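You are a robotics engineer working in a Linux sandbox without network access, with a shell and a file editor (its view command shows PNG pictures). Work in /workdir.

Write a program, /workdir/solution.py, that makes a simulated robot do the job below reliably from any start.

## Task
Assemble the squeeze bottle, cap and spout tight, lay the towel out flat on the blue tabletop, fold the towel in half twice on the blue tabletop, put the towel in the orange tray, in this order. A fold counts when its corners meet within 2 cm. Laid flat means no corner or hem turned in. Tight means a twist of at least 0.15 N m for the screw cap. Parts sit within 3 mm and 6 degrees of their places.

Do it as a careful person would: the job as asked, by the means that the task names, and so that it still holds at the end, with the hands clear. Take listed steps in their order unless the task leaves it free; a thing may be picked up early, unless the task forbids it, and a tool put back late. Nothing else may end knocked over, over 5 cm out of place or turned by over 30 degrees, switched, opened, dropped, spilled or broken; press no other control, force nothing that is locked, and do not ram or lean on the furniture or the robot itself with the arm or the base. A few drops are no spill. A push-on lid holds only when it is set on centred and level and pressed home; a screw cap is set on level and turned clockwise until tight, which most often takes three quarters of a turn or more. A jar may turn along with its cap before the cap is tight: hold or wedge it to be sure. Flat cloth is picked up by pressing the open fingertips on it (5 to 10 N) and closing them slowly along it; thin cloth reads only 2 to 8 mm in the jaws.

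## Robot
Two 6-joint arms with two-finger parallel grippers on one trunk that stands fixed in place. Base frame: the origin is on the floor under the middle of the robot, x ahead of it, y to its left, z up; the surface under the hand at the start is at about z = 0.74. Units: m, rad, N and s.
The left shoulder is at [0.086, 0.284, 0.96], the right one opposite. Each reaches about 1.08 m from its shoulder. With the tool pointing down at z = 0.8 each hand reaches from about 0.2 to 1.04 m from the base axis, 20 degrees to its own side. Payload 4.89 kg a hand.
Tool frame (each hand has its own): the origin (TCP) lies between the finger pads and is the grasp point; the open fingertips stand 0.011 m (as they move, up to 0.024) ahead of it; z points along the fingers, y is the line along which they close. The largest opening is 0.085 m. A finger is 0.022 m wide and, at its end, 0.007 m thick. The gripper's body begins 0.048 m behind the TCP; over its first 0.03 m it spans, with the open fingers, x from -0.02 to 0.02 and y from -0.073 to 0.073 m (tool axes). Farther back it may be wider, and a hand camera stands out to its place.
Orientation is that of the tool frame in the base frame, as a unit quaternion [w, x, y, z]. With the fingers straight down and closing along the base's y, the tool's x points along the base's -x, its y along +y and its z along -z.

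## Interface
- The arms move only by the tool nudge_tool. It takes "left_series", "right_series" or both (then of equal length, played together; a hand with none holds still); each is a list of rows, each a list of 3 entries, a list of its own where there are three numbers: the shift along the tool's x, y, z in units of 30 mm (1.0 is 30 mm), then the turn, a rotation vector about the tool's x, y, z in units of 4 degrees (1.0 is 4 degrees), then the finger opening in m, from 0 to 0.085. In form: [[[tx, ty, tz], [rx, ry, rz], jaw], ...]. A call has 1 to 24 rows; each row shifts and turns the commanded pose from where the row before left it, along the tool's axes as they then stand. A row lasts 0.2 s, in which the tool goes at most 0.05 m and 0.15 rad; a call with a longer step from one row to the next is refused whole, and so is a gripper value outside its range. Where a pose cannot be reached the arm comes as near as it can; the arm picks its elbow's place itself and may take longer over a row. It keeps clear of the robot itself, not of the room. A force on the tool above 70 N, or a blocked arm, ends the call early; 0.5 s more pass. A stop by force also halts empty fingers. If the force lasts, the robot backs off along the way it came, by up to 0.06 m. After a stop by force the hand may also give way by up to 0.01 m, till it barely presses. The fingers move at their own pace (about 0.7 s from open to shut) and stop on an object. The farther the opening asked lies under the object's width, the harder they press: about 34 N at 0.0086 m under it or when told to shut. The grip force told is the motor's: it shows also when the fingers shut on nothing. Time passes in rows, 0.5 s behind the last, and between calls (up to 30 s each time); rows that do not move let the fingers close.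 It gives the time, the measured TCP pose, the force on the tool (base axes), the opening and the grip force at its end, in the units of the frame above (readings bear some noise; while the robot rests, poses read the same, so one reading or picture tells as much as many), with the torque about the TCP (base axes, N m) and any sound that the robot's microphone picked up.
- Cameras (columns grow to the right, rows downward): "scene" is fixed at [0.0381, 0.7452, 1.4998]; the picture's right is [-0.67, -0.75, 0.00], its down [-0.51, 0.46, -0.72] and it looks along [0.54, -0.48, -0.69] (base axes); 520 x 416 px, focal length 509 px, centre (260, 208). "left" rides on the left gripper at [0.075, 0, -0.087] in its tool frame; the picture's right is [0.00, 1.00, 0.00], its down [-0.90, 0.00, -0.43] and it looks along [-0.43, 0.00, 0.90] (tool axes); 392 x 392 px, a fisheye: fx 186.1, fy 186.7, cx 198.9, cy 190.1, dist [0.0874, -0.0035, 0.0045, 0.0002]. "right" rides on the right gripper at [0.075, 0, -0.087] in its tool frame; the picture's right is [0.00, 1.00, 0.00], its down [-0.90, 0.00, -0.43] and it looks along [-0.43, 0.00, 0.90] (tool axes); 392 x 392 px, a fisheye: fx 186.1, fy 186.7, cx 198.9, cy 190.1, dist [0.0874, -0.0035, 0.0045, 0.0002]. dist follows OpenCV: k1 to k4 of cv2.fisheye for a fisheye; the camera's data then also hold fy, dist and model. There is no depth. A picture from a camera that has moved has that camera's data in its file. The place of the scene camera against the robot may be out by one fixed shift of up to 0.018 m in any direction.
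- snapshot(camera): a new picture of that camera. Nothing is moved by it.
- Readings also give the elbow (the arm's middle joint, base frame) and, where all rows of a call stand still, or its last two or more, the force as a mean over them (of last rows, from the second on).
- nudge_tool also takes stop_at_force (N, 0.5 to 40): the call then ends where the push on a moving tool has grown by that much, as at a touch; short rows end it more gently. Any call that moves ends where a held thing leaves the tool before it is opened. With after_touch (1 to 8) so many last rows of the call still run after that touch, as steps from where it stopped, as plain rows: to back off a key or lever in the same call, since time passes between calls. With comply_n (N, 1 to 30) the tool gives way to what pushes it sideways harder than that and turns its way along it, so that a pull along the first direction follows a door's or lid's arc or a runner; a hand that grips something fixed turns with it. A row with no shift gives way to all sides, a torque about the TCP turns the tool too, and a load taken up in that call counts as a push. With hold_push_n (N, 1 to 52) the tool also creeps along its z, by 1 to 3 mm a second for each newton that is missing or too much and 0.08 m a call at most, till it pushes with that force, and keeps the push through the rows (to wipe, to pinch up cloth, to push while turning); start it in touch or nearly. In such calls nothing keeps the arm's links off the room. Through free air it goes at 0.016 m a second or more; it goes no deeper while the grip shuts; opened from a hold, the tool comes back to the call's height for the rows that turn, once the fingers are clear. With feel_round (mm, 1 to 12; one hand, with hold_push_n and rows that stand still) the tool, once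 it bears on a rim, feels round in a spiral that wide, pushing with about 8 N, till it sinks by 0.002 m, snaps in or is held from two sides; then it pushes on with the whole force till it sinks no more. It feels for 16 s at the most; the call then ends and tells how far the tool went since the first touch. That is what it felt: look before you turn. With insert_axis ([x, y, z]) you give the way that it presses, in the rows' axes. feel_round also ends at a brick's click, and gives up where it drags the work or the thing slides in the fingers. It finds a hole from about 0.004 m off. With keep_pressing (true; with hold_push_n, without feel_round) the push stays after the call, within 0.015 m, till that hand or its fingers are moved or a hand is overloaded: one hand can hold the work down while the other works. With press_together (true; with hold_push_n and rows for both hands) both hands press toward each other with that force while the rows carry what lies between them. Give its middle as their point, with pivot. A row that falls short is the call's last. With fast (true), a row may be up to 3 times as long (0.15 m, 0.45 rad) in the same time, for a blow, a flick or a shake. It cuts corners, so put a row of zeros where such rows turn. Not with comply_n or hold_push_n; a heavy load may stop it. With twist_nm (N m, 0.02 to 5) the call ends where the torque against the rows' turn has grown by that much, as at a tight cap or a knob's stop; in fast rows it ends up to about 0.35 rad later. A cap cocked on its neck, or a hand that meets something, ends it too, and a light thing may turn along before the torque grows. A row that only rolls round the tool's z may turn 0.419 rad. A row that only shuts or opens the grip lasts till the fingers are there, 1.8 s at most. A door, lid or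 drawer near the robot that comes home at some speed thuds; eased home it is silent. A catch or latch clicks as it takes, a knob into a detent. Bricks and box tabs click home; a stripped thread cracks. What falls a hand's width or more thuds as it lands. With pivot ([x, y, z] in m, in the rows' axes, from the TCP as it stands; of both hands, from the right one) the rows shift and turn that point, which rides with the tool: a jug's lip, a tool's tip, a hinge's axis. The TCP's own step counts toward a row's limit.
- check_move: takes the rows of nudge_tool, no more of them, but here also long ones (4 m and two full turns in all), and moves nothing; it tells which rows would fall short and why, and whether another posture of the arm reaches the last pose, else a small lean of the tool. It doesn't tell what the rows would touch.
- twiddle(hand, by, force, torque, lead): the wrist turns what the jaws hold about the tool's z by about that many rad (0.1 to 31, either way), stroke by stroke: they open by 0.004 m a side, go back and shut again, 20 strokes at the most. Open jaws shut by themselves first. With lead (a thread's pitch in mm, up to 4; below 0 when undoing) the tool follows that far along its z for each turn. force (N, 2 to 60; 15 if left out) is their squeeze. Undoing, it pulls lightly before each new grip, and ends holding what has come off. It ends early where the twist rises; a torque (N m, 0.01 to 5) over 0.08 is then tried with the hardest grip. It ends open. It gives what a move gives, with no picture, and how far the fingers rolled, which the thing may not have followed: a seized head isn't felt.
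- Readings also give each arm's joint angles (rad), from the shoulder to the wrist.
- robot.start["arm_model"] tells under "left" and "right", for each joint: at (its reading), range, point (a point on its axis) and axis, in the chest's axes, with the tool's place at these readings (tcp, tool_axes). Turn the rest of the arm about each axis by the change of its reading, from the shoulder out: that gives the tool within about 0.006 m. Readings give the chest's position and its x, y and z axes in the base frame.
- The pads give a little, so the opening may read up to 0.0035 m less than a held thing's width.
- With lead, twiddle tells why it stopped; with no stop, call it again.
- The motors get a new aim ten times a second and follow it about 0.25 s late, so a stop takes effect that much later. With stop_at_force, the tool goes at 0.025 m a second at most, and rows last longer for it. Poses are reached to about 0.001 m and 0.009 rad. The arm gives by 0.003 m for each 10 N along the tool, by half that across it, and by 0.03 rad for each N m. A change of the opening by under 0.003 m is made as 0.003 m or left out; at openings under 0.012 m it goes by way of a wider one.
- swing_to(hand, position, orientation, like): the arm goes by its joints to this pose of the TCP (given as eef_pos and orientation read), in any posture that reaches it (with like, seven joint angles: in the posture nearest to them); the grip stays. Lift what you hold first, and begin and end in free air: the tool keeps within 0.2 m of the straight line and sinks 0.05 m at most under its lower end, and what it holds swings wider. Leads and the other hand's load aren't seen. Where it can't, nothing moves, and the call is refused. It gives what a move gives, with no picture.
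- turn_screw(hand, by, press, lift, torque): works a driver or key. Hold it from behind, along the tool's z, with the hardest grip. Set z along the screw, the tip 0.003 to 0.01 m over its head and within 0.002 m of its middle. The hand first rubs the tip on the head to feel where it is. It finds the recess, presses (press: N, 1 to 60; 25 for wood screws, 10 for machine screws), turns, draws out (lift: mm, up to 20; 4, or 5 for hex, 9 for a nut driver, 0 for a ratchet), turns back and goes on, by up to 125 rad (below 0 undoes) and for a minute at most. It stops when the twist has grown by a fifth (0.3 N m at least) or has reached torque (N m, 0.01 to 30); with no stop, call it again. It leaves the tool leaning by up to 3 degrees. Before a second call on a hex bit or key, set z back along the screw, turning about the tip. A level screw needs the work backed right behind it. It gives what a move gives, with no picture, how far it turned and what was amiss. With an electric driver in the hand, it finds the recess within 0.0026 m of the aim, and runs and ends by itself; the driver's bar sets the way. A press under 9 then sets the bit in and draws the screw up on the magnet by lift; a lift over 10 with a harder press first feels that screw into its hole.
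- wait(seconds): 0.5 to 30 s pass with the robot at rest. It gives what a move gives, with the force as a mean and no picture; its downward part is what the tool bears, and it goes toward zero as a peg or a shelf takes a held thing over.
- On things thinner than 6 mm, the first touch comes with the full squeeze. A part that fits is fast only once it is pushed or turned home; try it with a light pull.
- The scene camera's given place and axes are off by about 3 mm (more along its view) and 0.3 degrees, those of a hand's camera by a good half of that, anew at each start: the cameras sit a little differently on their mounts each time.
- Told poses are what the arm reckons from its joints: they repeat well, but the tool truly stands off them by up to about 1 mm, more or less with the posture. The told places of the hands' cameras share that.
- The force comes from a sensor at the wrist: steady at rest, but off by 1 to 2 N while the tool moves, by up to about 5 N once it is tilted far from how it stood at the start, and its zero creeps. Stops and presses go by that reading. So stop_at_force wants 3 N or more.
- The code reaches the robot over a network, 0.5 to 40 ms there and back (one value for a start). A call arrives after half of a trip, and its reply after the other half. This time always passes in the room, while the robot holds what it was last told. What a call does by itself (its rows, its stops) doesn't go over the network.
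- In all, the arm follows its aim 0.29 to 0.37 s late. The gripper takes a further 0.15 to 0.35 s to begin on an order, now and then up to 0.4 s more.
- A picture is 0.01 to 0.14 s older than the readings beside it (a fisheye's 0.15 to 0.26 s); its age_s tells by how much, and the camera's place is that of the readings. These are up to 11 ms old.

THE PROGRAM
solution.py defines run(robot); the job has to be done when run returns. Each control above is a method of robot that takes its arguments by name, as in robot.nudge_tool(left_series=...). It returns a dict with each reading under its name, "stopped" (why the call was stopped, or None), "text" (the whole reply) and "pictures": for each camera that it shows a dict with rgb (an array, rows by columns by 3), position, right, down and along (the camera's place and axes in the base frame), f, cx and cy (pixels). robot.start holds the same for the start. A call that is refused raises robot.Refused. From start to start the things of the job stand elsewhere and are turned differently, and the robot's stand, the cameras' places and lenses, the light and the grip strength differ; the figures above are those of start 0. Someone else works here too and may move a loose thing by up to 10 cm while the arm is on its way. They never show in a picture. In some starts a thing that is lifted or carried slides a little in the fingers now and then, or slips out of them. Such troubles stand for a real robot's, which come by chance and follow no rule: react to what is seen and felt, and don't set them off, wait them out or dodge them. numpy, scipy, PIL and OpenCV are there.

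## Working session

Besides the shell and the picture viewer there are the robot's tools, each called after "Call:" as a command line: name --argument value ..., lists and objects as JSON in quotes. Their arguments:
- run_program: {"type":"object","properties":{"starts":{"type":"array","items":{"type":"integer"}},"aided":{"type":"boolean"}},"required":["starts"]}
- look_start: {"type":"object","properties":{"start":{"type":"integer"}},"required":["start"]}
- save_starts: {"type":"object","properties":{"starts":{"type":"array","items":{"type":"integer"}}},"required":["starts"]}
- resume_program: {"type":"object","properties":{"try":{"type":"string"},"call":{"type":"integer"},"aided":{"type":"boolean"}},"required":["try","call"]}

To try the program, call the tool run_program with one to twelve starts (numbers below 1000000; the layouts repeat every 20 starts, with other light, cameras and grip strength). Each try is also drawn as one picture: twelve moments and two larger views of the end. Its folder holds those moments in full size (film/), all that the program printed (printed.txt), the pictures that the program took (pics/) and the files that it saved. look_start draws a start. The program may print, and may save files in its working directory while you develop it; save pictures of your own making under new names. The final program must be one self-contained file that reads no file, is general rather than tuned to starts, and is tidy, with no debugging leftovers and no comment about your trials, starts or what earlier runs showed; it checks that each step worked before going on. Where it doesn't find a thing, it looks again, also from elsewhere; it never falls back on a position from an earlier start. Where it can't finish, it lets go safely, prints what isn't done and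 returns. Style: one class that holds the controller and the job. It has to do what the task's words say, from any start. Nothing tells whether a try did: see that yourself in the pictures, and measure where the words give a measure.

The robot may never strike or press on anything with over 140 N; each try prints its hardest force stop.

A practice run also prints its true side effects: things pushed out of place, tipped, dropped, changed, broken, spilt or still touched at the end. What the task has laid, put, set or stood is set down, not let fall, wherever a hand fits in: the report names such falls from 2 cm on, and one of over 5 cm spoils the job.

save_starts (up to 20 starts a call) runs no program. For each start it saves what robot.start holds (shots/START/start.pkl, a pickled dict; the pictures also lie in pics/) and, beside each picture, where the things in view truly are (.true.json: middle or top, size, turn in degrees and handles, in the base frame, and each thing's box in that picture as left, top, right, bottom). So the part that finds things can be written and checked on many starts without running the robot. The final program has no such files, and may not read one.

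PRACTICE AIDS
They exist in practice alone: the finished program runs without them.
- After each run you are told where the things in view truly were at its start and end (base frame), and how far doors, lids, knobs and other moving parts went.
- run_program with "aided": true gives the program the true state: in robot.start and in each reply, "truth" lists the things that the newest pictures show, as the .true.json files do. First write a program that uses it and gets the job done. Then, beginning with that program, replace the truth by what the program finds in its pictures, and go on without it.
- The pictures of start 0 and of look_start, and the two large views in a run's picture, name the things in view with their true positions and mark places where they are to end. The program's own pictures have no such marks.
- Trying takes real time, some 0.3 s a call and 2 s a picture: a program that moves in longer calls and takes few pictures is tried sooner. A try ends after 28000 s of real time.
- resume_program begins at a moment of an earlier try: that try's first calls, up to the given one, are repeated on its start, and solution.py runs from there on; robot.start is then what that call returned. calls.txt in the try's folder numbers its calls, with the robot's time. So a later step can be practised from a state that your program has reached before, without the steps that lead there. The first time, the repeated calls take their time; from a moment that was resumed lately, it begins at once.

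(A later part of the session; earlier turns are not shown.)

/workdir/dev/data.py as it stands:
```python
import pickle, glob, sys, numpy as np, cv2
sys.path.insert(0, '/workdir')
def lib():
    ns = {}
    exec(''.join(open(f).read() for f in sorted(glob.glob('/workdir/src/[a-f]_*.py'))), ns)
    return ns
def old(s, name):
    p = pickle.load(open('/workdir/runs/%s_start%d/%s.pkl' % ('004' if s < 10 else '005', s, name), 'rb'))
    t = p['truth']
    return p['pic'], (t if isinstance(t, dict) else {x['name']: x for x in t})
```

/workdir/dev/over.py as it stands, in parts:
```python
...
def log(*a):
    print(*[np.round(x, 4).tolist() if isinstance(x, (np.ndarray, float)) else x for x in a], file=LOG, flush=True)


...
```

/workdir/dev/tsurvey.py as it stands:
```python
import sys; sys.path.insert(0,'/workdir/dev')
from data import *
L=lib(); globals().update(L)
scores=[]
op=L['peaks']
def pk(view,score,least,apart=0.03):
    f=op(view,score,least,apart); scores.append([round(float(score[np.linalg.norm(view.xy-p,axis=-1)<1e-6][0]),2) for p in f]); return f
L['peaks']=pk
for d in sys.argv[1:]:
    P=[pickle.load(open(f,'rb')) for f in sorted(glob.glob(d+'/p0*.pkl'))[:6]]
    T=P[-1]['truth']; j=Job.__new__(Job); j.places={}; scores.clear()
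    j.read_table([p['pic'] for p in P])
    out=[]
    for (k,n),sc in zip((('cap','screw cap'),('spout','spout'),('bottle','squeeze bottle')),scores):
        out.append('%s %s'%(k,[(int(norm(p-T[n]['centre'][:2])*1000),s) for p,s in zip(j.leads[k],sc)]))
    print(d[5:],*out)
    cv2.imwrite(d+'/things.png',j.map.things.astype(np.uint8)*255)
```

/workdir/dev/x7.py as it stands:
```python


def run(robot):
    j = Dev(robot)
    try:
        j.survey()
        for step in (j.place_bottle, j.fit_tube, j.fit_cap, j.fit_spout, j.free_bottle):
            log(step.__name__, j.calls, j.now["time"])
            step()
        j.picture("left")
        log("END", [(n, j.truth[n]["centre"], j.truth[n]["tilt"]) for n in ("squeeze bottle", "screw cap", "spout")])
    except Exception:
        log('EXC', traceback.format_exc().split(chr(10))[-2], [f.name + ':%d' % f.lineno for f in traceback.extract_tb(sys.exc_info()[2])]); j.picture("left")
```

Call:
run_program --starts '[0,3,8,14,17,19]' --aided true

```text
start 0: the program ran to its end; ended at 240 s after 104 calls; force stops 0; side effects: none; picture: runs/018_start0/film.png
truly, at the start (base frame, m): squeeze bottle middle [0.739, 0.541, 0.804], turned -37.0 degrees; dip tube middle [0.734, 0.434, 0.806], turned -59.0 degrees; screw cap middle [0.469, 0.439, 0.752], turned -122.0 degrees; spout middle [0.759, 0.385, 0.806], turned -59.0 degrees; towel middle [0.65, 0.091, 0.76], its own corners [[0.599, 0.023, 0.741], [0.655, -0.021, 0.743], [0.639, 0.209, 0.741], [0.576, 0.231, 0.741]], 28% lying open; blue tabletop top [0.72, 0.05, 0.74], turned 90.0 degrees; tray top [0.61, -0.315, 0.744], turned -90.0 degrees; dip tube holder middle [0.747, 0.413, 0.765], turned -59.0 degrees
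truly, at the end (base frame, m): squeeze bottle middle [0.42, 0.549, 0.804], turned -36.0 degrees; screw cap middle [0.42, 0.549, 0.867], turned -120.0 degrees; spout middle [0.429, 0.549, 0.896], turned 0.0 degrees; towel middle [0.65, 0.091, 0.76], its own corners [[0.599, 0.023, 0.741], [0.655, -0.021, 0.743], [0.639, 0.209, 0.741], [0.576, 0.231, 0.741]], 28% lying open; blue tabletop top [0.72, 0.05, 0.74], turned 90.0 degrees; tray top [0.61, -0.315, 0.744], turned -90.0 degrees; dip tube holder middle [0.747, 0.413, 0.765], turned -59.0 degrees; orange tray middle [0.61, -0.315, 0.757], turned -90.0 degrees

start 3: the program ran to its end; ended at 203 s after 85 calls; force stops 0; side effects: wu bottle is still touched; picture: runs/018_start3/film.png
truly, at the start (base frame, m): squeeze bottle middle [0.677, 0.298, 0.804], turned -96.0 degrees; dip tube middle [0.717, 0.455, 0.806], turned -117.0 degrees; screw cap middle [0.815, 0.508, 0.752], turned 92.0 degrees; spout middle [0.688, 0.408, 0.806], turned -117.0 degrees; towel middle [0.629, 0.038, 0.758], its own corners [[0.582, -0.04, 0.741], [0.655, -0.084, 0.741], [0.624, 0.163, 0.741], [0.553, 0.177, 0.741]], 27% lying open; blue tabletop top [0.72, 0.05, 0.74], turned 90.0 degrees; tray top [0.61, -0.315, 0.744], turned -90.0 degrees; dip tube holder middle [0.706, 0.433, 0.765], turned -117.0 degrees; orange tray middle [0.61, -0.315, 0.757], turned -90.0 degrees
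truly, at the end (base frame, m): squeeze bottle middle [0.422, 0.363, 0.804], turned -95.0 degrees; screw cap middle [0.422, 0.363, 0.867], turned 1.0 degrees; spout middle [0.62, 0.233, 0.748], turned -157.0 degrees; towel middle [0.629, 0.038, 0.758], its own corners [[0.582, -0.04, 0.741], [0.655, -0.084, 0.741], [0.624, 0.163, 0.741], [0.553, 0.177, 0.741]], 27% lying open; blue tabletop top [0.72, 0.05, 0.74], turned 90.0 degrees; tray top [0.61, -0.315, 0.744], turned -90.0 degrees; dip tube holder middle [0.705, 0.433, 0.765], turned -118.0 degrees; squeeze bottle leaflet middle [0.895, 0.217, 0.873], turned -91.0 degrees; lens tissues carton middle [0.84, 0.64, 0.757], turned -93.0 degrees

start 8: the program ran to its end; ended at 232 s after 104 calls; force stops 0; side effects: none; picture: runs/018_start8/film.png
truly, at the start (base frame, m): squeeze bottle middle [0.769, 0.507, 0.804], turned -169.0 degrees; dip tube middle [0.853, 0.354, 0.806], turned -82.0 degrees; screw cap middle [0.878, 0.471, 0.752], turned 98.0 degrees; spout middle [0.856, 0.299, 0.806], turned -82.0 degrees; towel middle [0.715, 0.13, 0.758], its own corners [[0.654, 0.076, 0.741], [0.708, 0.01, 0.742], [0.744, 0.239, 0.741], [0.645, 0.209, 0.741]], 27% lying open; blue tabletop top [0.77, 0.05, 0.74], turned 90.0 degrees; tray top [0.66, -0.315, 0.744], turned -90.0 degrees; orange tray middle [0.66, -0.315, 0.757], turned -90.0 degrees
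truly, at the end (base frame, m): squeeze bottle middle [0.472, 0.357, 0.804], turned -170.0 degrees; screw cap middle [0.472, 0.357, 0.867], turned 101.0 degrees; spout middle [0.48, 0.357, 0.896], turned 0.0 degrees; towel middle [0.715, 0.13, 0.758], its own corners [[0.654, 0.076, 0.741], [0.708, 0.01, 0.742], [0.744, 0.239, 0.741], [0.645, 0.209, 0.741]], 27% lying open; blue tabletop top [0.77, 0.05, 0.74], turned 90.0 degrees; tray top [0.66, -0.315, 0.744], turned -90.0 degrees; dip tube holder middle [0.856, 0.33, 0.765], turned -82.0 degrees; orange tray middle [0.66, -0.315, 0.757], turned -90.0 degrees

start 14: the program ran to its end; ended at 237 s after 103 calls; force stops 0; side effects: none; picture: runs/018_start14/film.png
truly, at the start (base frame, m): squeeze bottle middle [0.553, 0.513, 0.804], turned -150.0 degrees; dip tube middle [0.71, 0.377, 0.806], turned -89.0 degrees; screw cap middle [0.5, 0.299, 0.752], turned 158.0 degrees; spout middle [0.707, 0.323, 0.806], turned -89.0 degrees; towel middle [0.548, 0.145, 0.758], its own corners [[0.51, 0.069, 0.741], [0.589, 0.033, 0.741], [0.523, 0.255, 0.741], [0.436, 0.195, 0.741]], 29% lying open; blue tabletop top [0.67, 0.1, 0.74], turned 90.0 degrees; tray top [0.56, -0.265, 0.744], turned -90.0 degrees; orange tray middle [0.56, -0.265, 0.757], turned -90.0 degrees
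truly, at the end (base frame, m): squeeze bottle middle [0.37, 0.407, 0.804], turned -154.0 degrees; screw cap middle [0.37, 0.407, 0.867], turned 110.0 degrees; spout middle [0.378, 0.407, 0.896], turned 0.0 degrees; towel middle [0.544, 0.16, 0.755], its own corners [[0.51, 0.069, 0.741], [0.589, 0.033, 0.741], [0.51, 0.321, 0.741], [0.476, 0.314, 0.742]], 31% lying open; blue tabletop top [0.67, 0.1, 0.74], turned 90.0 degrees; tray top [0.56, -0.265, 0.744], turned -90.0 degrees; dip tube holder middle [0.711, 0.353, 0.765], turned -89.0 degrees; orange tray middle [0.56, -0.265, 0.757], turned -90.0 degrees

start 17: the program ran to its end; ended at 237 s after 104 calls; force stops 0; side effects: none; picture: runs/018_start17/film.png
truly, at the start (base frame, m): squeeze bottle middle [0.404, 0.158, 0.804], turned -83.0 degrees; dip tube middle [0.75, 0.197, 0.806], turned -86.0 degrees; screw cap middle [0.536, 0.298, 0.752], turned -101.0 degrees; spout middle [0.749, 0.142, 0.806], turned -86.0 degrees; towel middle [0.577, -0.051, 0.756], its own corners [[0.504, -0.088, 0.741], [0.537, -0.158, 0.746], [0.626, 0.059, 0.741], [0.597, 0.099, 0.741]], 26% lying open; blue tabletop top [0.67, -0.1, 0.74], turned 90.0 degrees; tray top [0.56, -0.465, 0.744], turned -90.0 degrees; orange tray middle [0.56, -0.465, 0.757], turned -90.0 degrees; dip tube holder middle [0.751, 0.173, 0.765], turned -86.0 degrees; lens tissues carton middle [0.79, 0.49, 0.757], turned -93.0 degrees; washed small beaker middle [0.928, -0.27, 0.776], turned -99.0 degrees
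truly, at the end (base frame, m): squeeze bottle middle [0.373, 0.242, 0.804], turned -90.0 degrees; screw cap middle [0.373, 0.242, 0.867], turned -123.0 degrees; spout middle [0.382, 0.243, 0.896], turned 2.0 degrees; towel middle [0.577, -0.051, 0.756], its own corners [[0.504, -0.088, 0.741], [0.537, -0.158, 0.746], [0.626, 0.059, 0.741], [0.597, 0.099, 0.741]], 26% lying open; blue tabletop top [0.67, -0.1, 0.74], turned 90.0 degrees; tray top [0.56, -0.465, 0.744], turned -90.0 degrees; orange tray middle [0.56, -0.465, 0.757], turned -90.0 degrees; dip tube holder middle [0.751, 0.173, 0.765], turned -86.0 degrees

start 19: the program ran to its end; ended at 231 s after 107 calls; force stops 0; side effects: none; picture: runs/018_start19/film.png
truly, at the start (base frame, m): squeeze bottle middle [0.539, 0.102, 0.804], turned -130.0 degrees; dip tube middle [0.756, 0.256, 0.806], turned -60.0 degrees; screw cap middle [0.916, 0.267, 0.752], turned -115.0 degrees; spout middle [0.78, 0.207, 0.806], turned -60.0 degrees; towel middle [0.704, -0.059, 0.757], its own corners [[0.633, -0.116, 0.741], [0.701, -0.177, 0.741], [0.71, 0.067, 0.741], [0.67, 0.088, 0.741]], 26% lying open; blue tabletop top [0.82, -0.1, 0.74], turned 90.0 degrees; tray top [0.71, -0.465, 0.744], turned -90.0 degrees; dip tube holder middle [0.768, 0.235, 0.765], turned -60.0 degrees; orange tray middle [0.71, -0.465, 0.757], turned -90.0 degrees; lens tissues carton middle [0.94, 0.49, 0.757], turned -93.0 degrees
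truly, at the end (base frame, m): squeeze bottle middle [0.514, 0.208, 0.804], turned -127.0 degrees; screw cap middle [0.514, 0.208, 0.867], turned -138.0 degrees; spout middle [0.522, 0.207, 0.896], turned -2.0 degrees; towel middle [0.704, -0.059, 0.757], its own corners [[0.633, -0.116, 0.741], [0.701, -0.177, 0.741], [0.71, 0.067, 0.741], [0.67, 0.088, 0.741]], 26% lying open; blue tabletop top [0.82, -0.1, 0.74], turned 90.0 degrees; tray top [0.71, -0.465, 0.744], turned -90.0 degrees; dip tube holder middle [0.768, 0.235, 0.765], turned -60.0 degrees; orange tray middle [0.71, -0.465, 0.757], turned -90.0 degrees
```

```bash
cd /workdir; for s in 0 3 8 14 17 19; do echo == $s; grep -v "^ survey 1[01] \|^place_b" runs/018_start$s/log.txt | cut -c1-200 | tr '\n' ';' | sed 's/  */ /g; s/locate //g'; echo; done
```

```text
== 0
 12 bottle err [-0.2, -0.3] ; 26 squeeze bottle [0.422, 0.549, 0.804] tilt 0; 26 bottle err [-0.4, 0.2] ; mount [-0.0197, 0.6948, -0.6479];fit_tube 32 52.5; 34 spout err [0.3, 1.9] 0; 36 tube err [0.4, 0.6] ; 45 dip tube [0.452, 0.551, 0.956] tilt 0 inhand [0.7, -0.0, 78.5]; 55 dip tube [0.422, 0.549, 0.81] tilt 0; 55 seated tube err [-0.1, 0.7] ;fit_cap 55 91.0; 57 cap err [-0.5, 1.6] ; 66 screw cap [0.437, 0.55, 0.959] tilt 0 inhand [-0.3, -0.3, 20.6]; 66 seated tube err [-0.0, 0.6] ; 72 squeeze bottle [0.42, 0.55, 0.804] tilt 0; 72 dip tube [0.42, 0.55, 0.81] tilt 0; 72 seated tube err [0.4, 0.7] ;fit_spout 79 194.7; 81 screw cap [0.421, 0.549, 0.867] tilt 0; 81 spout err [0.7, 1.6] -1; 89 spout [0.446, 0.552, 0.969] tilt 2 inhand [-9.3, 0.1, 12.2]; 89 tight cap err [-0.3, 1.5] ; 95 heard: snap;free_bottle 99 229.0; 104 spout [0.429, 0.549, 0.896] tilt 1 inhand [-7.8, -1.2, 74.1];END [('squeeze bottle', [0.42, 0.549, 0.804], 0), ('screw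 cap', [0.42, 0.549, 0.867], 0), ('spout', [0.429, 0.549, 0.896], 1)];
== 3
 12 bottle err [0.4, 0.3] ; 22 squeeze bottle [0.421, 0.363, 0.804] tilt 0; 22 bottle err [-0.2, 0.5] ; mount [-1.6986, 0.3863, 1.8248];fit_tube 28 44.8; 30 spout err [1.6, 0.8] -1; 32 tube err [1.1, 0.1] ; 39 dip tube [0.451, 0.363, 0.952] tilt 0 inhand [1.0, 0.3, 79.7]; 51 dip tube [0.421, 0.363, 0.81] tilt 0; 51 seated tube err [1.2, 0.5] ;fit_cap 51 81.8; 53 cap err [-1.4, 0.1] ; 59 screw cap [0.438, 0.363, 0.96] tilt 0 inhand [-0.7, -0.3, 20.5]; 59 seated tube err [1.4, 0.4] ; 65 seated tube err [1.3, 0.2] ;fit_spout 74 185.5; 76 screw cap [0.422, 0.363, 0.867] tilt 0; 76 spout err [0.8, 0.6] -1; 84 heard: thud;EXC RuntimeError: stopped in row 15 (left hand): the held thing left the tool; the commanded pose is now the measured one ['run:858', 'fit_spout:636', 'locate:804', 'locate:503', 'pinpoint:487', 'look; 85 spout [0.621, 0.233, 0.748] tilt 92;
== 8
 13 bottle err [-2.3, -0.6] ; 23 squeeze bottle [0.471, 0.358, 0.804] tilt 0; 23 bottle err [-1.7, -0.5] ; mount [-0.4181, 1.0234, -5.3589];fit_tube 29 47.4; 31 spout err [0.1, 0.8] 0; 33 tube err [0.0, -0.2] ; 40 dip tube [0.501, 0.359, 0.952] tilt 0 inhand [0.5, -0.1, 79.3]; 50 dip tube [0.471, 0.358, 0.81] tilt 0; 50 seated tube err [0.6, 0.3] ;fit_cap 50 83.5; 54 cap err [-1.1, 0.3] ; 62 screw cap [0.487, 0.358, 0.959] tilt 1 inhand [-0.7, -0.2, 19.8]; 62 seated tube err [0.4, 0.1] ; 68 seated tube err [0.2, -0.2] ;fit_spout 77 186.8; 79 screw cap [0.472, 0.358, 0.867] tilt 0; 79 spout err [-0.3, 0.5] 0; 90 spout [0.497, 0.358, 0.968] tilt 0 inhand [-9.9, 0.4, 12.9]; 90 tight cap err [-0.2, 0.2] ; 96 heard: snap;free_bottle 100 221.5; 104 spout [0.48, 0.357, 0.896] tilt 1 inhand [-8.7, -1.1, 73.8];END [('squeeze bottle', [0.472, 0.357, 0.804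], 0), ('screw cap', [0.472, 0.357, 0.867], 0), ('spout', [0.48, 0.357, 0.896], 1)];
== 14
 12 bottle err [-0.1, 1.4] ; 24 squeeze bottle [0.37, 0.409, 0.804] tilt 0; 24 bottle err [-0.7, 1.3] ; mount [0.3071, -0.8545, -2.1805];fit_tube 30 47.1; 32 spout err [0.8, -0.5] 0; 34 tube err [1.1, -0.2] ; 43 dip tube [0.399, 0.409, 0.953] tilt 0 inhand [1.4, -0.2, 79.8]; 51 dip tube [0.37, 0.409, 0.81] tilt 0; 51 seated tube err [0.3, -0.4] ;fit_cap 51 82.7; 55 cap err [0.1, 0.5] ; 65 screw cap [0.385, 0.409, 0.96] tilt 0 inhand [-0.9, -0.1, 20.5]; 65 seated tube err [0.4, -0.7] ; 71 seated tube err [0.7, -0.2] ;fit_spout 80 195.7; 82 screw cap [0.37, 0.409, 0.867] tilt 1; 82 spout err [0.6, -0.3] 0; 89 spout [0.394, 0.407, 0.966] tilt 1 inhand [-9.3, -0.1, 12.4]; 89 tight cap err [-0.2, -0.1] ; 95 heard: snap;free_bottle 99 226.6; 103 squeeze bottle [0.37, 0.407, 0.804] tilt 0; 103 screw cap [0.37, 0.407, 0.867] tilt 0; 103 spout [0.378, 0.407, 0.896] tilt 0 inhand [-8.2, -1.8, 73.4];END [('squeeze bottle', [0.37, 0.407, 0.804], 0), ('screw cap', [0.37, 0.407, 0.867], 0), ('spout', [0.378, 0.407, 0.896], 0)];
== 17
 14 bottle err [-2.3, -1.0] ; 28 squeeze bottle [0.373, 0.242, 0.804] tilt 0; 28 bottle err [-2.5, -0.6] ; mount [-1.4731, 2.1606, -0.6483];fit_tube 34 55.8; 36 spout err [-0.0, 1.3] 1; 38 tube err [-0.4, 0.3] ; 47 dip tube [0.402, 0.243, 0.952] tilt 0 inhand [0.7, -0.9, 79.6]; 57 dip tube [0.373, 0.243, 0.81] tilt 0; 57 seated tube err [-0.2, 0.3] ;fit_cap 57 94.8; 61 cap err [-0.6, 1.3] ; 67 screw cap [0.388, 0.244, 0.96] tilt 0 inhand [-0.8, -0.1, 20.5]; 67 seated tube err [-0.3, 0.2] ; 72 seated tube err [0.3, 0.4] ;fit_spout 79 193.2; 81 screw cap [0.373, 0.243, 0.867] tilt 0; 81 spout err [0.1, 1.2] -2; 90 spout [0.398, 0.243, 0.967] tilt 0 inhand [-10.1, 0.5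, 12.7]; 90 tight cap err [-0.1, 1.2] ; 96 heard: snap;free_bottle 100 227.1; 104 spout [0.382, 0.243, 0.896] tilt 1 inhand [-8.9, 0.1, 74.3];END [('squeeze bottle', [0.373, 0.242, 0.804], 0), ('screw cap', [0.373, 0.242, 0.867], 0), ('spout', [0.382, 0.243, 0.896], 1)];
== 19
 15 bottle err [0.6, 0.4] ; 25 squeeze bottle [0.516, 0.208, 0.804] tilt 0; 25 bottle err [0.3, -0.1] ; mount [1.0366, 0.3918, 1.8094];fit_tube 31 45.2; 33 spout err [-0.5, 0.1] -1; 35 tube err [-0.8, -0.2] ; 44 dip tube [0.545, 0.209, 0.954] tilt 0 inhand [-0.7, 0.3, 78.6]; 54 dip tube [0.516, 0.208, 0.81] tilt 0; 54 seated tube err [-1.0, -0.2] ;fit_cap 54 81.2; 58 cap err [-1.0, 0.7] ; 66 screw cap [0.532, 0.208, 0.957] tilt 0 inhand [-1.4, -0.2, 23.5]; 66 seated tube err [-1.4, 0.1] ; 71 seated tube err [-0.8, -0.3] ;fit_spout 80 185.1; 82 squeeze bottle [0.514, 0.208, 0.804] tilt 0; 82 dip tube [0.514, 0.208, 0.81] tilt 0; 82 screw cap [0.514, 0.207, 0.867] tilt 0; 82 spout err [-0.4, 0.3] 1; 93 spout [0.538, 0.21, 0.967] tilt 0 inhand [-9.2, 0.1, 12.2]; 93 tight cap err [-1.5, 1.1] ; 99 heard: snap;free_bottle 103 221.8; 107 spout [0.522, 0.207, 0.896] tilt 0 inhand [-9.7, -1.8, 73.1];END [('squeeze bottle', [0.514, 0.208, 0.804], 0), ('screw cap', [0.514, 0.208, 0.867], 0), ('spout', [0.522, 0.207, 0.896], 0)];
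```

```bash
cd /workdir
git add -A >/dev/null; git commit -qm "bottle pipeline"; tail -4 runs/018_start3/trace.txt | cut -c1-300; cat > dev/sum.sh <<'EOF'
#!/bin/bash
for d in runs/$1_start*; do echo "== ${d##*start}: $(grep -E 'inhand|EXC|heard|survey|END' $d/log.txt | tail -n +2 | sed -E 's/\[0\.[0-9]+, -?0\.[0-9]+, 0\.[0-9]+\] tilt/t/; s/ +/ /g; s/dip tube/tube/; s/screw cap/cap/; s/inhand //; s/^END.*/END/; s/(survey [0-9]+).*/\1/' | grep -v ', 7[345]\.[0-9]\]' | cut -c1-150 | tr '\n' ';')"; done
EOF
chmod +x dev/sum.sh
```

```text
81 nudge_tool t=195.6 {} | l [0.6918, 0.4161, 0.8185] F[0.3, -0.1, 0.5] T[0.01, 0.05, 0.01] w0.0307 []
82 nudge_tool t=197.4 {} | l [0.6919, 0.416, 0.8186] F[1.2, -0.2, 0.8] T[0.0, 0.1, 0.01] w0.0127 []
83 nudge_tool t=199.1 {} | l [0.6919, 0.4162, 0.8388] F[0.4, 0.0, -0.4] T[-0.01, 0.06, 0.0] w0.0127 []
84 nudge_tool t=202.5 {} | l [0.5444, 0.3858, 0.9803] F[0.2, 0.2, -0.1] T[-0.02, 0.05, 0.01] w0.0000 ['heard: thud', 'stopped in row 15 (left hand): the held thing left the tool; the commanded pose is now the measured one']bash: git: command not found
bash: git: command not found
```

Call:
run_program --starts '[23,43,1,2,4,5,6,7,9,10,11,12]' --aided true

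```text
start 23: the program ran to its end; ended at 237 s after 103 calls; force stops 0; side effects: none; picture: runs/019_start23/film.png
truly, at the start (base frame, m): squeeze bottle middle [0.677, 0.298, 0.804], turned -96.0 degrees; dip tube middle [0.717, 0.455, 0.806], turned -117.0 degrees; screw cap middle [0.815, 0.508, 0.752], turned 92.0 degrees; spout middle [0.688, 0.408, 0.806], turned -117.0 degrees; towel middle [0.629, 0.038, 0.758], its own corners [[0.582, -0.04, 0.741], [0.655, -0.084, 0.741], [0.624, 0.163, 0.741], [0.553, 0.177, 0.741]], 27% lying open; blue tabletop top [0.72, 0.05, 0.74], turned 90.0 degrees; tray top [0.61, -0.315, 0.744], turned -90.0 degrees; dip tube holder middle [0.706, 0.433, 0.765], turned -117.0 degrees; squeeze bottle leaflet middle [0.895, 0.217, 0.873], turned -91.0 degrees; lens tissues carton middle [0.84, 0.64, 0.757], turned -93.0 degrees
truly, at the end (base frame, m): squeeze bottle middle [0.422, 0.362, 0.804], turned -102.0 degrees; screw cap middle [0.422, 0.362, 0.867], turned 4.0 degrees; spout middle [0.431, 0.363, 0.896], turned 7.0 degrees; towel middle [0.629, 0.038, 0.758], its own corners [[0.582, -0.04, 0.741], [0.655, -0.084, 0.741], [0.624, 0.163, 0.741], [0.553, 0.177, 0.741]], 27% lying open; blue tabletop top [0.72, 0.05, 0.74], turned 90.0 degrees; tray top [0.61, -0.315, 0.744], turned -90.0 degrees; dip tube holder middle [0.706, 0.433, 0.765], turned -117.0 degrees; orange tray middle [0.61, -0.315, 0.757], turned -90.0 degrees

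start 43: the program ran to its end; ended at 251 s after 107 calls; force stops 0; side effects: none; picture: runs/019_start43/film.png
truly, at the start (base frame, m): squeeze bottle middle [0.677, 0.298, 0.804], turned -96.0 degrees; dip tube middle [0.717, 0.455, 0.806], turned -117.0 degrees; screw cap middle [0.815, 0.508, 0.752], turned 92.0 degrees; spout middle [0.688, 0.408, 0.806], turned -117.0 degrees; towel middle [0.629, 0.038, 0.758], its own corners [[0.582, -0.04, 0.741], [0.655, -0.084, 0.741], [0.624, 0.163, 0.741], [0.553, 0.177, 0.741]], 27% lying open; blue tabletop top [0.72, 0.05, 0.74], turned 90.0 degrees; tray top [0.61, -0.315, 0.744], turned -90.0 degrees; orange tray middle [0.61, -0.315, 0.757], turned -90.0 degrees; dip tube holder middle [0.706, 0.433, 0.765], turned -117.0 degrees
truly, at the end (base frame, m): squeeze bottle middle [0.421, 0.355, 0.804], turned -88.0 degrees; screw cap middle [0.421, 0.355, 0.867], turned 65.0 degrees; spout middle [0.43, 0.355, 0.896], turned 0.0 degrees; towel middle [0.629, 0.038, 0.758], its own corners [[0.582, -0.04, 0.741], [0.655, -0.084, 0.741], [0.624, 0.163, 0.741], [0.553, 0.177, 0.741]], 27% lying open; blue tabletop top [0.72, 0.05, 0.74], turned 90.0 degrees; tray top [0.61, -0.315, 0.744], turned -90.0 degrees; dip tube holder middle [0.706, 0.433, 0.765], turned -117.0 degrees; orange tray middle [0.61, -0.315, 0.757], turned -90.0 degrees

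start 1: the program ran to its end; ended at 238 s after 104 calls; force stops 0; side effects: none; picture: runs/019_start1/film.png
truly, at the start (base frame, m): squeeze bottle middle [0.709, 0.279, 0.804], turned -47.0 degrees; dip tube middle [0.813, 0.19, 0.806], turned -91.0 degrees; screw cap middle [0.541, 0.322, 0.752], turned -48.0 degrees; spout middle [0.808, 0.135, 0.806], turned -91.0 degrees; towel middle [0.66, -0.019, 0.758], its own corners [[0.591, -0.079, 0.741], [0.664, -0.137, 0.741], [0.642, 0.078, 0.741], [0.619, 0.098, 0.741]], 26% lying open; blue tabletop top [0.77, -0.05, 0.74], turned 90.0 degrees; tray top [0.66, -0.415, 0.744], turned -90.0 degrees; orange tray middle [0.66, -0.415, 0.757], turned -90.0 degrees; dip tube holder middle [0.813, 0.166, 0.765], turned -91.0 degrees
truly, at the end (base frame, m): squeeze bottle middle [0.473, 0.428, 0.804], turned -47.0 degrees; screw cap middle [0.473, 0.428, 0.867], turned -154.0 degrees; spout middle [0.482, 0.428, 0.896], turned -1.0 degrees; towel middle [0.66, -0.019, 0.758], its own corners [[0.591, -0.079, 0.741], [0.664, -0.137, 0.741], [0.642, 0.078, 0.741], [0.619, 0.098, 0.741]], 26% lying open; blue tabletop top [0.77, -0.05, 0.74], turned 90.0 degrees; tray top [0.66, -0.415, 0.744], turned -90.0 degrees; orange tray middle [0.66, -0.415, 0.757], turned -90.0 degrees

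start 2: the program ran to its end; ended at 207 s after 85 calls; force stops 0; side effects: wu bottle is still touched; picture: runs/019_start2/film.png
truly, at the start (base frame, m): squeeze bottle middle [0.644, 0.335, 0.804], turned -56.0 degrees; dip tube middle [0.761, 0.293, 0.806], turned -125.0 degrees; screw cap middle [0.47, 0.34, 0.752], turned -121.0 degrees; spout middle [0.727, 0.251, 0.806], turned -125.0 degrees; towel middle [0.616, 0.037, 0.759], its own corners [[0.534, 0.012, 0.741], [0.553, -0.058, 0.752], [0.684, 0.139, 0.741], [0.577, 0.173, 0.741]], 29% lying open; blue tabletop top [0.72, 0.0, 0.74], turned 90.0 degrees; tray top [0.61, -0.365, 0.744], turned -90.0 degrees; dip tube holder middle [0.747, 0.273, 0.765], turned -125.0 degrees; orange tray middle [0.61, -0.365, 0.757], turned -90.0 degrees
truly, at the end (base frame, m): squeeze bottle middle [0.426, 0.461, 0.804], turned -60.0 degrees; screw cap middle [0.426, 0.461, 0.867], turned -158.0 degrees; towel middle [0.616, 0.037, 0.758], its own corners [[0.534, 0.012, 0.741], [0.553, -0.058, 0.752], [0.684, 0.14, 0.741], [0.577, 0.173, 0.741]], 28% lying open; blue tabletop top [0.72, 0.0, 0.74], turned 90.0 degrees; tray top [0.61, -0.365, 0.744], turned -90.0 degrees; dip tube holder middle [0.747, 0.273, 0.765], turned -125.0 degrees; lens tissues carton middle [0.84, 0.59, 0.757], turned -93.0 degrees; squeeze bottle leaflet middle [0.941, 0.162, 0.873], turned -89.0 degrees

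start 4: the program ran to its end; ended at 237 s after 99 calls; force stops 0; side effects: none; picture: runs/019_start4/film.png
truly, at the start (base frame, m): squeeze bottle middle [0.379, 0.202, 0.804], turned -117.0 degrees; dip tube middle [0.682, 0.395, 0.806], turned -114.0 degrees; screw cap middle [0.503, 0.467, 0.752], turned -27.0 degrees; spout middle [0.657, 0.347, 0.806], turned -114.0 degrees; towel middle [0.626, 0.058, 0.757], its own corners [[0.571, -0.016, 0.741], [0.641, -0.055, 0.749], [0.626, 0.189, 0.741], [0.561, 0.201, 0.741]], 26% lying open; blue tabletop top [0.67, 0.05, 0.74], turned 90.0 degrees; tray top [0.56, -0.315, 0.744], turned -90.0 degrees; dip tube holder middle [0.673, 0.373, 0.765], turned -114.0 degrees; lens tissues carton middle [0.79, 0.64, 0.757], turned -93.0 degrees; squeeze bottle leaflet middle [0.871, 0.215, 0.873], turned -88.0 degrees; wash powder carton middle [0.93, 0.65, 0.82], turned -96.0 degrees
truly, at the end (base frame, m): squeeze bottle middle [0.373, 0.357, 0.804], turned -113.0 degrees; screw cap middle [0.373, 0.357, 0.867], turned -52.0 degrees; spout middle [0.381, 0.356, 0.896], turned -2.0 degrees; towel middle [0.626, 0.058, 0.757], its own corners [[0.571, -0.016, 0.741], [0.641, -0.055, 0.749], [0.626, 0.189, 0.741], [0.561, 0.201, 0.741]], 26% lying open; blue tabletop top [0.67, 0.05, 0.74], turned 90.0 degrees; tray top [0.56, -0.315, 0.744], turned -90.0 degrees; dip tube holder middle [0.673, 0.373, 0.765], turned -114.0 degrees; orange tray middle [0.56, -0.315, 0.757], turned -90.0 degrees

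start 5: the program ran to its end; ended at 99 s after 59 calls; force stops 0; side effects: none; picture: runs/019_start5/film.png
truly, at the start (base frame, m): squeeze bottle middle [0.573, 0.496, 0.804], turned -69.0 degrees; dip tube middle [0.697, 0.352, 0.806], turned -124.0 degrees; screw cap middle [0.459, 0.248, 0.752], turned -114.0 degrees; spout middle [0.663, 0.309, 0.806], turned -124.0 degrees; towel middle [0.618, 0.1, 0.757], its own corners [[0.553, 0.05, 0.741], [0.592, -0.015, 0.741], [0.666, 0.214, 0.741], [0.573, 0.239, 0.741]], 30% lying open; blue tabletop top [0.67, 0.05, 0.74], turned 90.0 degrees; tray top [0.56, -0.315, 0.744], turned -90.0 degrees; orange tray middle [0.56, -0.315, 0.757], turned -90.0 degrees; dip tube holder middle [0.684, 0.332, 0.765], turned -124.0 degrees
truly, at the end (base frame, m): squeeze bottle middle [0.373, 0.358, 0.804], turned -69.0 degrees; dip tube middle [0.373, 0.358, 0.81], turned -125.0 degrees; screw cap middle [0.451, 0.306, 0.752], turned -114.0 degrees; spout middle [0.663, 0.309, 0.806], turned -124.0 degrees; towel middle [0.618, 0.1, 0.757], its own corners [[0.553, 0.05, 0.741], [0.592, -0.015, 0.741], [0.666, 0.214, 0.741], [0.573, 0.239, 0.741]], 30% lying open; blue tabletop top [0.67, 0.05, 0.74], turned 90.0 degrees; tray top [0.56, -0.315, 0.744], turned -90.0 degrees; dip tube holder middle [0.684, 0.332, 0.765], turned -124.0 degrees; orange tray middle [0.56, -0.315, 0.757], turned -90.0 degrees; squeeze bottle leaflet middle [0.885, 0.302, 0.873], turned -92.0 degrees

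start 6: the program ran to its end; ended at 236 s after 105 calls; force stops 0; side effects: none; picture: runs/019_start6/film.png
truly, at the start (base frame, m): squeeze bottle middle [0.474, 0.227, 0.804], turned 119.0 degrees; dip tube middle [0.753, 0.202, 0.806], turned -101.0 degrees; screw cap middle [0.584, 0.212, 0.752], turned -165.0 degrees; spout middle [0.738, 0.15, 0.806], turned -101.0 degrees; towel middle [0.701, -0.038, 0.757], its own corners [[0.656, -0.115, 0.741], [0.723, -0.16, 0.741], [0.671, 0.067, 0.741], [0.623, 0.131, 0.741]], 30% lying open; blue tabletop top [0.72, -0.1, 0.74], turned 90.0 degrees; tray top [0.61, -0.465, 0.744], turned -90.0 degrees; dip tube holder middle [0.748, 0.179, 0.765], turned -101.0 degrees
truly, at the end (base frame, m): squeeze bottle middle [0.423, 0.211, 0.804], turned 112.0 degrees; screw cap middle [0.423, 0.211, 0.867], turned 144.0 degrees; spout middle [0.432, 0.211, 0.896], turned 1.0 degrees; towel middle [0.701, -0.038, 0.757], its own corners [[0.656, -0.115, 0.741], [0.723, -0.16, 0.741], [0.671, 0.067, 0.741], [0.623, 0.131, 0.741]], 30% lying open; blue tabletop top [0.72, -0.1, 0.74], turned 90.0 degrees; tray top [0.61, -0.465, 0.744], turned -90.0 degrees; orange tray middle [0.61, -0.465, 0.757], turned -90.0 degrees; dip tube holder middle [0.748, 0.179, 0.765], turned -101.0 degrees

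start 7: the program ran to its end; ended at 238 s after 105 calls; force stops 0; side effects: none; picture: runs/019_start7/film.png
truly, at the start (base frame, m): squeeze bottle middle [0.511, 0.254, 0.804], turned -60.0 degrees; dip tube middle [0.602, 0.369, 0.806], turned -80.0 degrees; screw cap middle [0.508, 0.405, 0.752], turned -54.0 degrees; spout middle [0.608, 0.315, 0.806], turned -80.0 degrees; towel middle [0.502, 0.027, 0.758], its own corners [[0.456, -0.05, 0.741], [0.541, -0.086, 0.743], [0.49, 0.156, 0.741], [0.396, 0.106, 0.741]], 29% lying open; blue tabletop top [0.67, 0.0, 0.74], turned 90.0 degrees; tray top [0.56, -0.365, 0.744], turned -90.0 degrees; dip tube holder middle [0.606, 0.346, 0.765], turned -80.0 degrees; squeeze bottle leaflet middle [0.842, 0.21, 0.873], turned -90.0 degrees; lens tissues carton middle [0.79, 0.59, 0.757], turned -93.0 degrees; orange tray middle [0.56, -0.365, 0.757], turned -90.0 degrees
truly, at the end (base frame, m): squeeze bottle middle [0.37, 0.31, 0.804], turned -61.0 degrees; screw cap middle [0.37, 0.31, 0.867], turned -70.0 degrees; spout middle [0.379, 0.31, 0.896], turned 0.0 degrees; towel middle [0.502, 0.027, 0.758], its own corners [[0.456, -0.05, 0.741], [0.541, -0.086, 0.743], [0.49, 0.156, 0.741], [0.396, 0.106, 0.741]], 29% lying open; blue tabletop top [0.67, 0.0, 0.74], turned 90.0 degrees; tray top [0.56, -0.365, 0.744], turned -90.0 degrees; dip tube holder middle [0.606, 0.346, 0.765], turned -80.0 degrees; orange tray middle [0.56, -0.365, 0.757], turned -90.0 degrees

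start 9: the program ran to its end; ended at 250 s after 104 calls; force stops 0; side effects: none; picture: runs/019_start9/film.png
truly, at the start (base frame, m): squeeze bottle middle [0.759, 0.513, 0.804], turned 81.0 degrees; dip tube middle [0.654, 0.391, 0.806], turned -110.0 degrees; screw cap middle [0.613, 0.284, 0.752], turned 175.0 degrees; spout middle [0.632, 0.342, 0.806], turned -110.0 degrees; towel middle [0.557, 0.077, 0.758], its own corners [[0.477, 0.046, 0.741], [0.526, -0.022, 0.741], [0.611, 0.195, 0.741], [0.507, 0.22, 0.741]], 28% lying open; blue tabletop top [0.67, 0.05, 0.74], turned 90.0 degrees; tray top [0.56, -0.315, 0.744], turned -90.0 degrees; dip tube holder middle [0.646, 0.369, 0.765], turned -110.0 degrees
truly, at the end (base frame, m): squeeze bottle middle [0.367, 0.36, 0.804], turned 67.0 degrees; screw cap middle [0.367, 0.36, 0.867], turned 165.0 degrees; spout middle [0.376, 0.36, 0.896], turned 2.0 degrees; towel middle [0.557, 0.077, 0.758], its own corners [[0.477, 0.046, 0.741], [0.526, -0.022, 0.741], [0.611, 0.195, 0.741], [0.507, 0.22, 0.741]], 28% lying open; blue tabletop top [0.67, 0.05, 0.74], turned 90.0 degrees; tray top [0.56, -0.315, 0.744], turned -90.0 degrees; dip tube holder middle [0.646, 0.369, 0.765], turned -110.0 degrees; orange tray middle [0.56, -0.315, 0.757], turned -90.0 degrees

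start 10: the program ran to its end; ended at 219 s after 99 calls; force stops 0; side effects: wu bottle is still touched; picture: runs/019_start10/film.png
truly, at the start (base frame, m): squeeze bottle middle [0.512, 0.364, 0.804], turned -92.0 degrees; dip tube middle [0.74, 0.384, 0.806], turned -88.0 degrees; screw cap middle [0.547, 0.563, 0.752], turned -125.0 degrees; spout middle [0.738, 0.33, 0.806], turned -88.0 degrees; towel middle [0.538, 0.097, 0.758], its own corners [[0.479, 0.042, 0.741], [0.535, -0.025, 0.741], [0.548, 0.201, 0.741], [0.434, 0.189, 0.741]], 28% lying open; blue tabletop top [0.67, 0.1, 0.74], turned 90.0 degrees; tray top [0.56, -0.265, 0.744], turned -90.0 degrees; dip tube holder middle [0.741, 0.36, 0.765], turned -88.0 degrees; orange tray middle [0.56, -0.265, 0.757], turned -90.0 degrees
truly, at the end (base frame, m): squeeze bottle middle [0.374, 0.409, 0.804], turned -93.0 degrees; screw cap middle [0.374, 0.409, 0.866], turned 170.0 degrees; spout middle [0.601, 0.297, 0.748], turned 40.0 degrees; towel middle [0.538, 0.097, 0.758], its own corners [[0.479, 0.042, 0.741], [0.535, -0.025, 0.741], [0.548, 0.201, 0.741], [0.434, 0.189, 0.741]], 28% lying open; blue tabletop top [0.67, 0.1, 0.74], turned 90.0 degrees; tray top [0.56, -0.265, 0.744], turned -90.0 degrees; dip tube holder middle [0.741, 0.36, 0.765], turned -88.0 degrees

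start 11: the program ran to its end; ended at 245 s after 101 calls; force stops 0; side effects: none; picture: runs/019_start11/film.png
truly, at the start (base frame, m): squeeze bottle middle [0.563, 0.45, 0.804], turned 16.0 degrees; dip tube middle [0.825, 0.409, 0.806], turned -76.0 degrees; screw cap middle [0.699, 0.416, 0.752], turned -53.0 degrees; spout middle [0.835, 0.355, 0.806], turned -76.0 degrees; towel middle [0.66, 0.14, 0.759], its own corners [[0.598, 0.081, 0.741], [0.662, 0.02, 0.753], [0.663, 0.249, 0.741], [0.582, 0.251, 0.741]], 23% lying open; blue tabletop top [0.77, 0.1, 0.74], turned 90.0 degrees; tray top [0.66, -0.265, 0.744], turned -90.0 degrees; dip tube holder middle [0.831, 0.385, 0.765], turned -76.0 degrees
truly, at the end (base frame, m): squeeze bottle middle [0.47, 0.406, 0.804], turned 12.0 degrees; screw cap middle [0.47, 0.406, 0.867], turned 152.0 degrees; spout middle [0.477, 0.409, 0.896], turned 25.0 degrees; towel middle [0.66, 0.14, 0.759], its own corners [[0.598, 0.081, 0.741], [0.662, 0.02, 0.753], [0.663, 0.249, 0.741], [0.582, 0.251, 0.741]], 23% lying open; blue tabletop top [0.77, 0.1, 0.74], turned 90.0 degrees; tray top [0.66, -0.265, 0.744], turned -90.0 degrees; dip tube holder middle [0.831, 0.385, 0.765], turned -76.0 degrees

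start 12: the program ran to its end; ended at 242 s after 104 calls; force stops 0; side effects: none; picture: runs/019_start12/film.png
truly, at the start (base frame, m): squeeze bottle middle [0.69, 0.318, 0.804], turned -126.0 degrees; dip tube middle [0.871, 0.258, 0.806], turned -72.0 degrees; screw cap middle [0.824, 0.367, 0.752], turned -108.0 degrees; spout middle [0.884, 0.205, 0.806], turned -72.0 degrees; towel middle [0.685, 0.089, 0.757], its own corners [[0.644, 0.021, 0.741], [0.694, -0.031, 0.743], [0.704, 0.226, 0.741], [0.571, 0.205, 0.741]], 30% lying open; blue tabletop top [0.82, 0.0, 0.74], turned 90.0 degrees; tray top [0.71, -0.365, 0.744], turned -90.0 degrees; orange tray middle [0.71, -0.365, 0.757], turned -90.0 degrees
truly, at the end (base frame, m): squeeze bottle middle [0.521, 0.311, 0.804], turned -124.0 degrees; screw cap middle [0.521, 0.311, 0.867], turned -125.0 degrees; spout middle [0.529, 0.311, 0.896], turned -1.0 degrees; towel middle [0.685, 0.089, 0.757], its own corners [[0.644, 0.021, 0.741], [0.694, -0.031, 0.743], [0.704, 0.226, 0.741], [0.571, 0.205, 0.741]], 30% lying open; blue tabletop top [0.82, 0.0, 0.74], turned 90.0 degrees; tray top [0.71, -0.365, 0.744], turned -90.0 degrees; dip tube holder middle [0.878, 0.235, 0.765], turned -72.0 degrees
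```

```bash
cd /workdir; dev/sum.sh 019
```

```text
== 1:  44 tube t 0 [-0.3, -1.3, 79.0]; 64 cap t 0 [-1.1, 0.2, 20.6]; 70 cap t 0 [-0.4, 0.2, 20.1]; 90 spout t 1 [-9.5, -0.1, 12.7]; 96 heard: snap; 104 spout t 1 [-10.1, -0.3, 71.8];END;
== 10:  47 tube t 1 [-0.4, -0.9, 79.4]; 71 cap t 0 [-0.7, 0.3, 21.2]; 98 heard: thud;EXC RuntimeError: stopped in row 18 (left hand): the held thing left the tool; the commanded pose is now the measured one ['run:858', 'fit_spout:636',;
== 11:  45 tube t 0 [-0.2, 0.2, 80.5]; 65 cap t 1 [-1.7, -0.4, 20.5]; 71 cap t 1 [-2.0, -0.3, 20.7]; 89 spout t 2 [-8.2, 2.9, 12.5]; 93 heard: snap;END;
== 12:  43 tube t 0 [-0.0, 0.1, 79.2]; 64 cap t 1 [0.6, 0.1, 20.0]; 90 spout t 1 [-7.8, 0.1, 12.9]; 96 heard: snap; 104 spout t 0 [-8.1, 1.2, 71.8];END;
== 2:  41 tube t 0 [0.9, 0.2, 81.4]; 61 cap t 0 [-0.6, 0.0, 21.0]; 84 heard: thud;EXC RuntimeError: stopped in row 13 (left hand): the held thing left the tool; the commanded pose is now the measured one ['run:858', 'fit_spout:636',;
== 23:  43 tube t 0 [0.3, 0.3, 79.0]; 65 cap t 0 [-0.5, 0.2, 21.1]; 71 cap t 0 [-0.3, -0.1, 21.1]; 89 spout t 7 [-7.7, 0.9, 12.0]; 95 heard: snap;END;
== 4:  43 tube t 0 [0.4, -0.1, 79.5]; 59 cap t 0 [-0.6, 0.7, 16.2]; 85 spout t 0 [-7.8, -0.1, 13.2]; 91 heard: snap;END;
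== 43:  45 tube t 0 [0.9, -0.2, 79.3]; 67 cap t 0 [-0.8, -0.5, 20.5]; 93 spout t 0 [-8.6, -0.5, 12.7]; 99 heard: snap;END;
== 5:  42 tube t 0 [0.2, -0.3, 79.1];EXC RuntimeError: the part is not in the fingers ['run:858', 'fit_cap:620', 'grasp:537', 'expect_grip:541']; 59 cap t 0 [6.3, 56.8, 19.9];
== 6:  43 tube t 0 [0.5, -0.3, 79.5]; 66 cap t 1 [-1.5, -0.3, 21.3]; 91 spout t 0 [-8.7, -0.2, 12.3]; 97 heard: snap;END;
== 7:  44 tube t 0 [-0.5, 0.3, 79.6]; 66 cap t 0 [0.0, 0.2, 20.8]; 91 spout t 1 [-9.7, -0.2, 12.5]; 97 heard: snap;END;
== 9:  43 tube t 0 [-0.6, 0.5, 79.0]; 64 cap t 1 [-0.1, 0.4, 20.2]; 92 spout t 1 [-9.8, -0.0, 13.0]; 96 heard: snap; 104 spout t 1 [-6.8, -5.7, 72.7];END;
```

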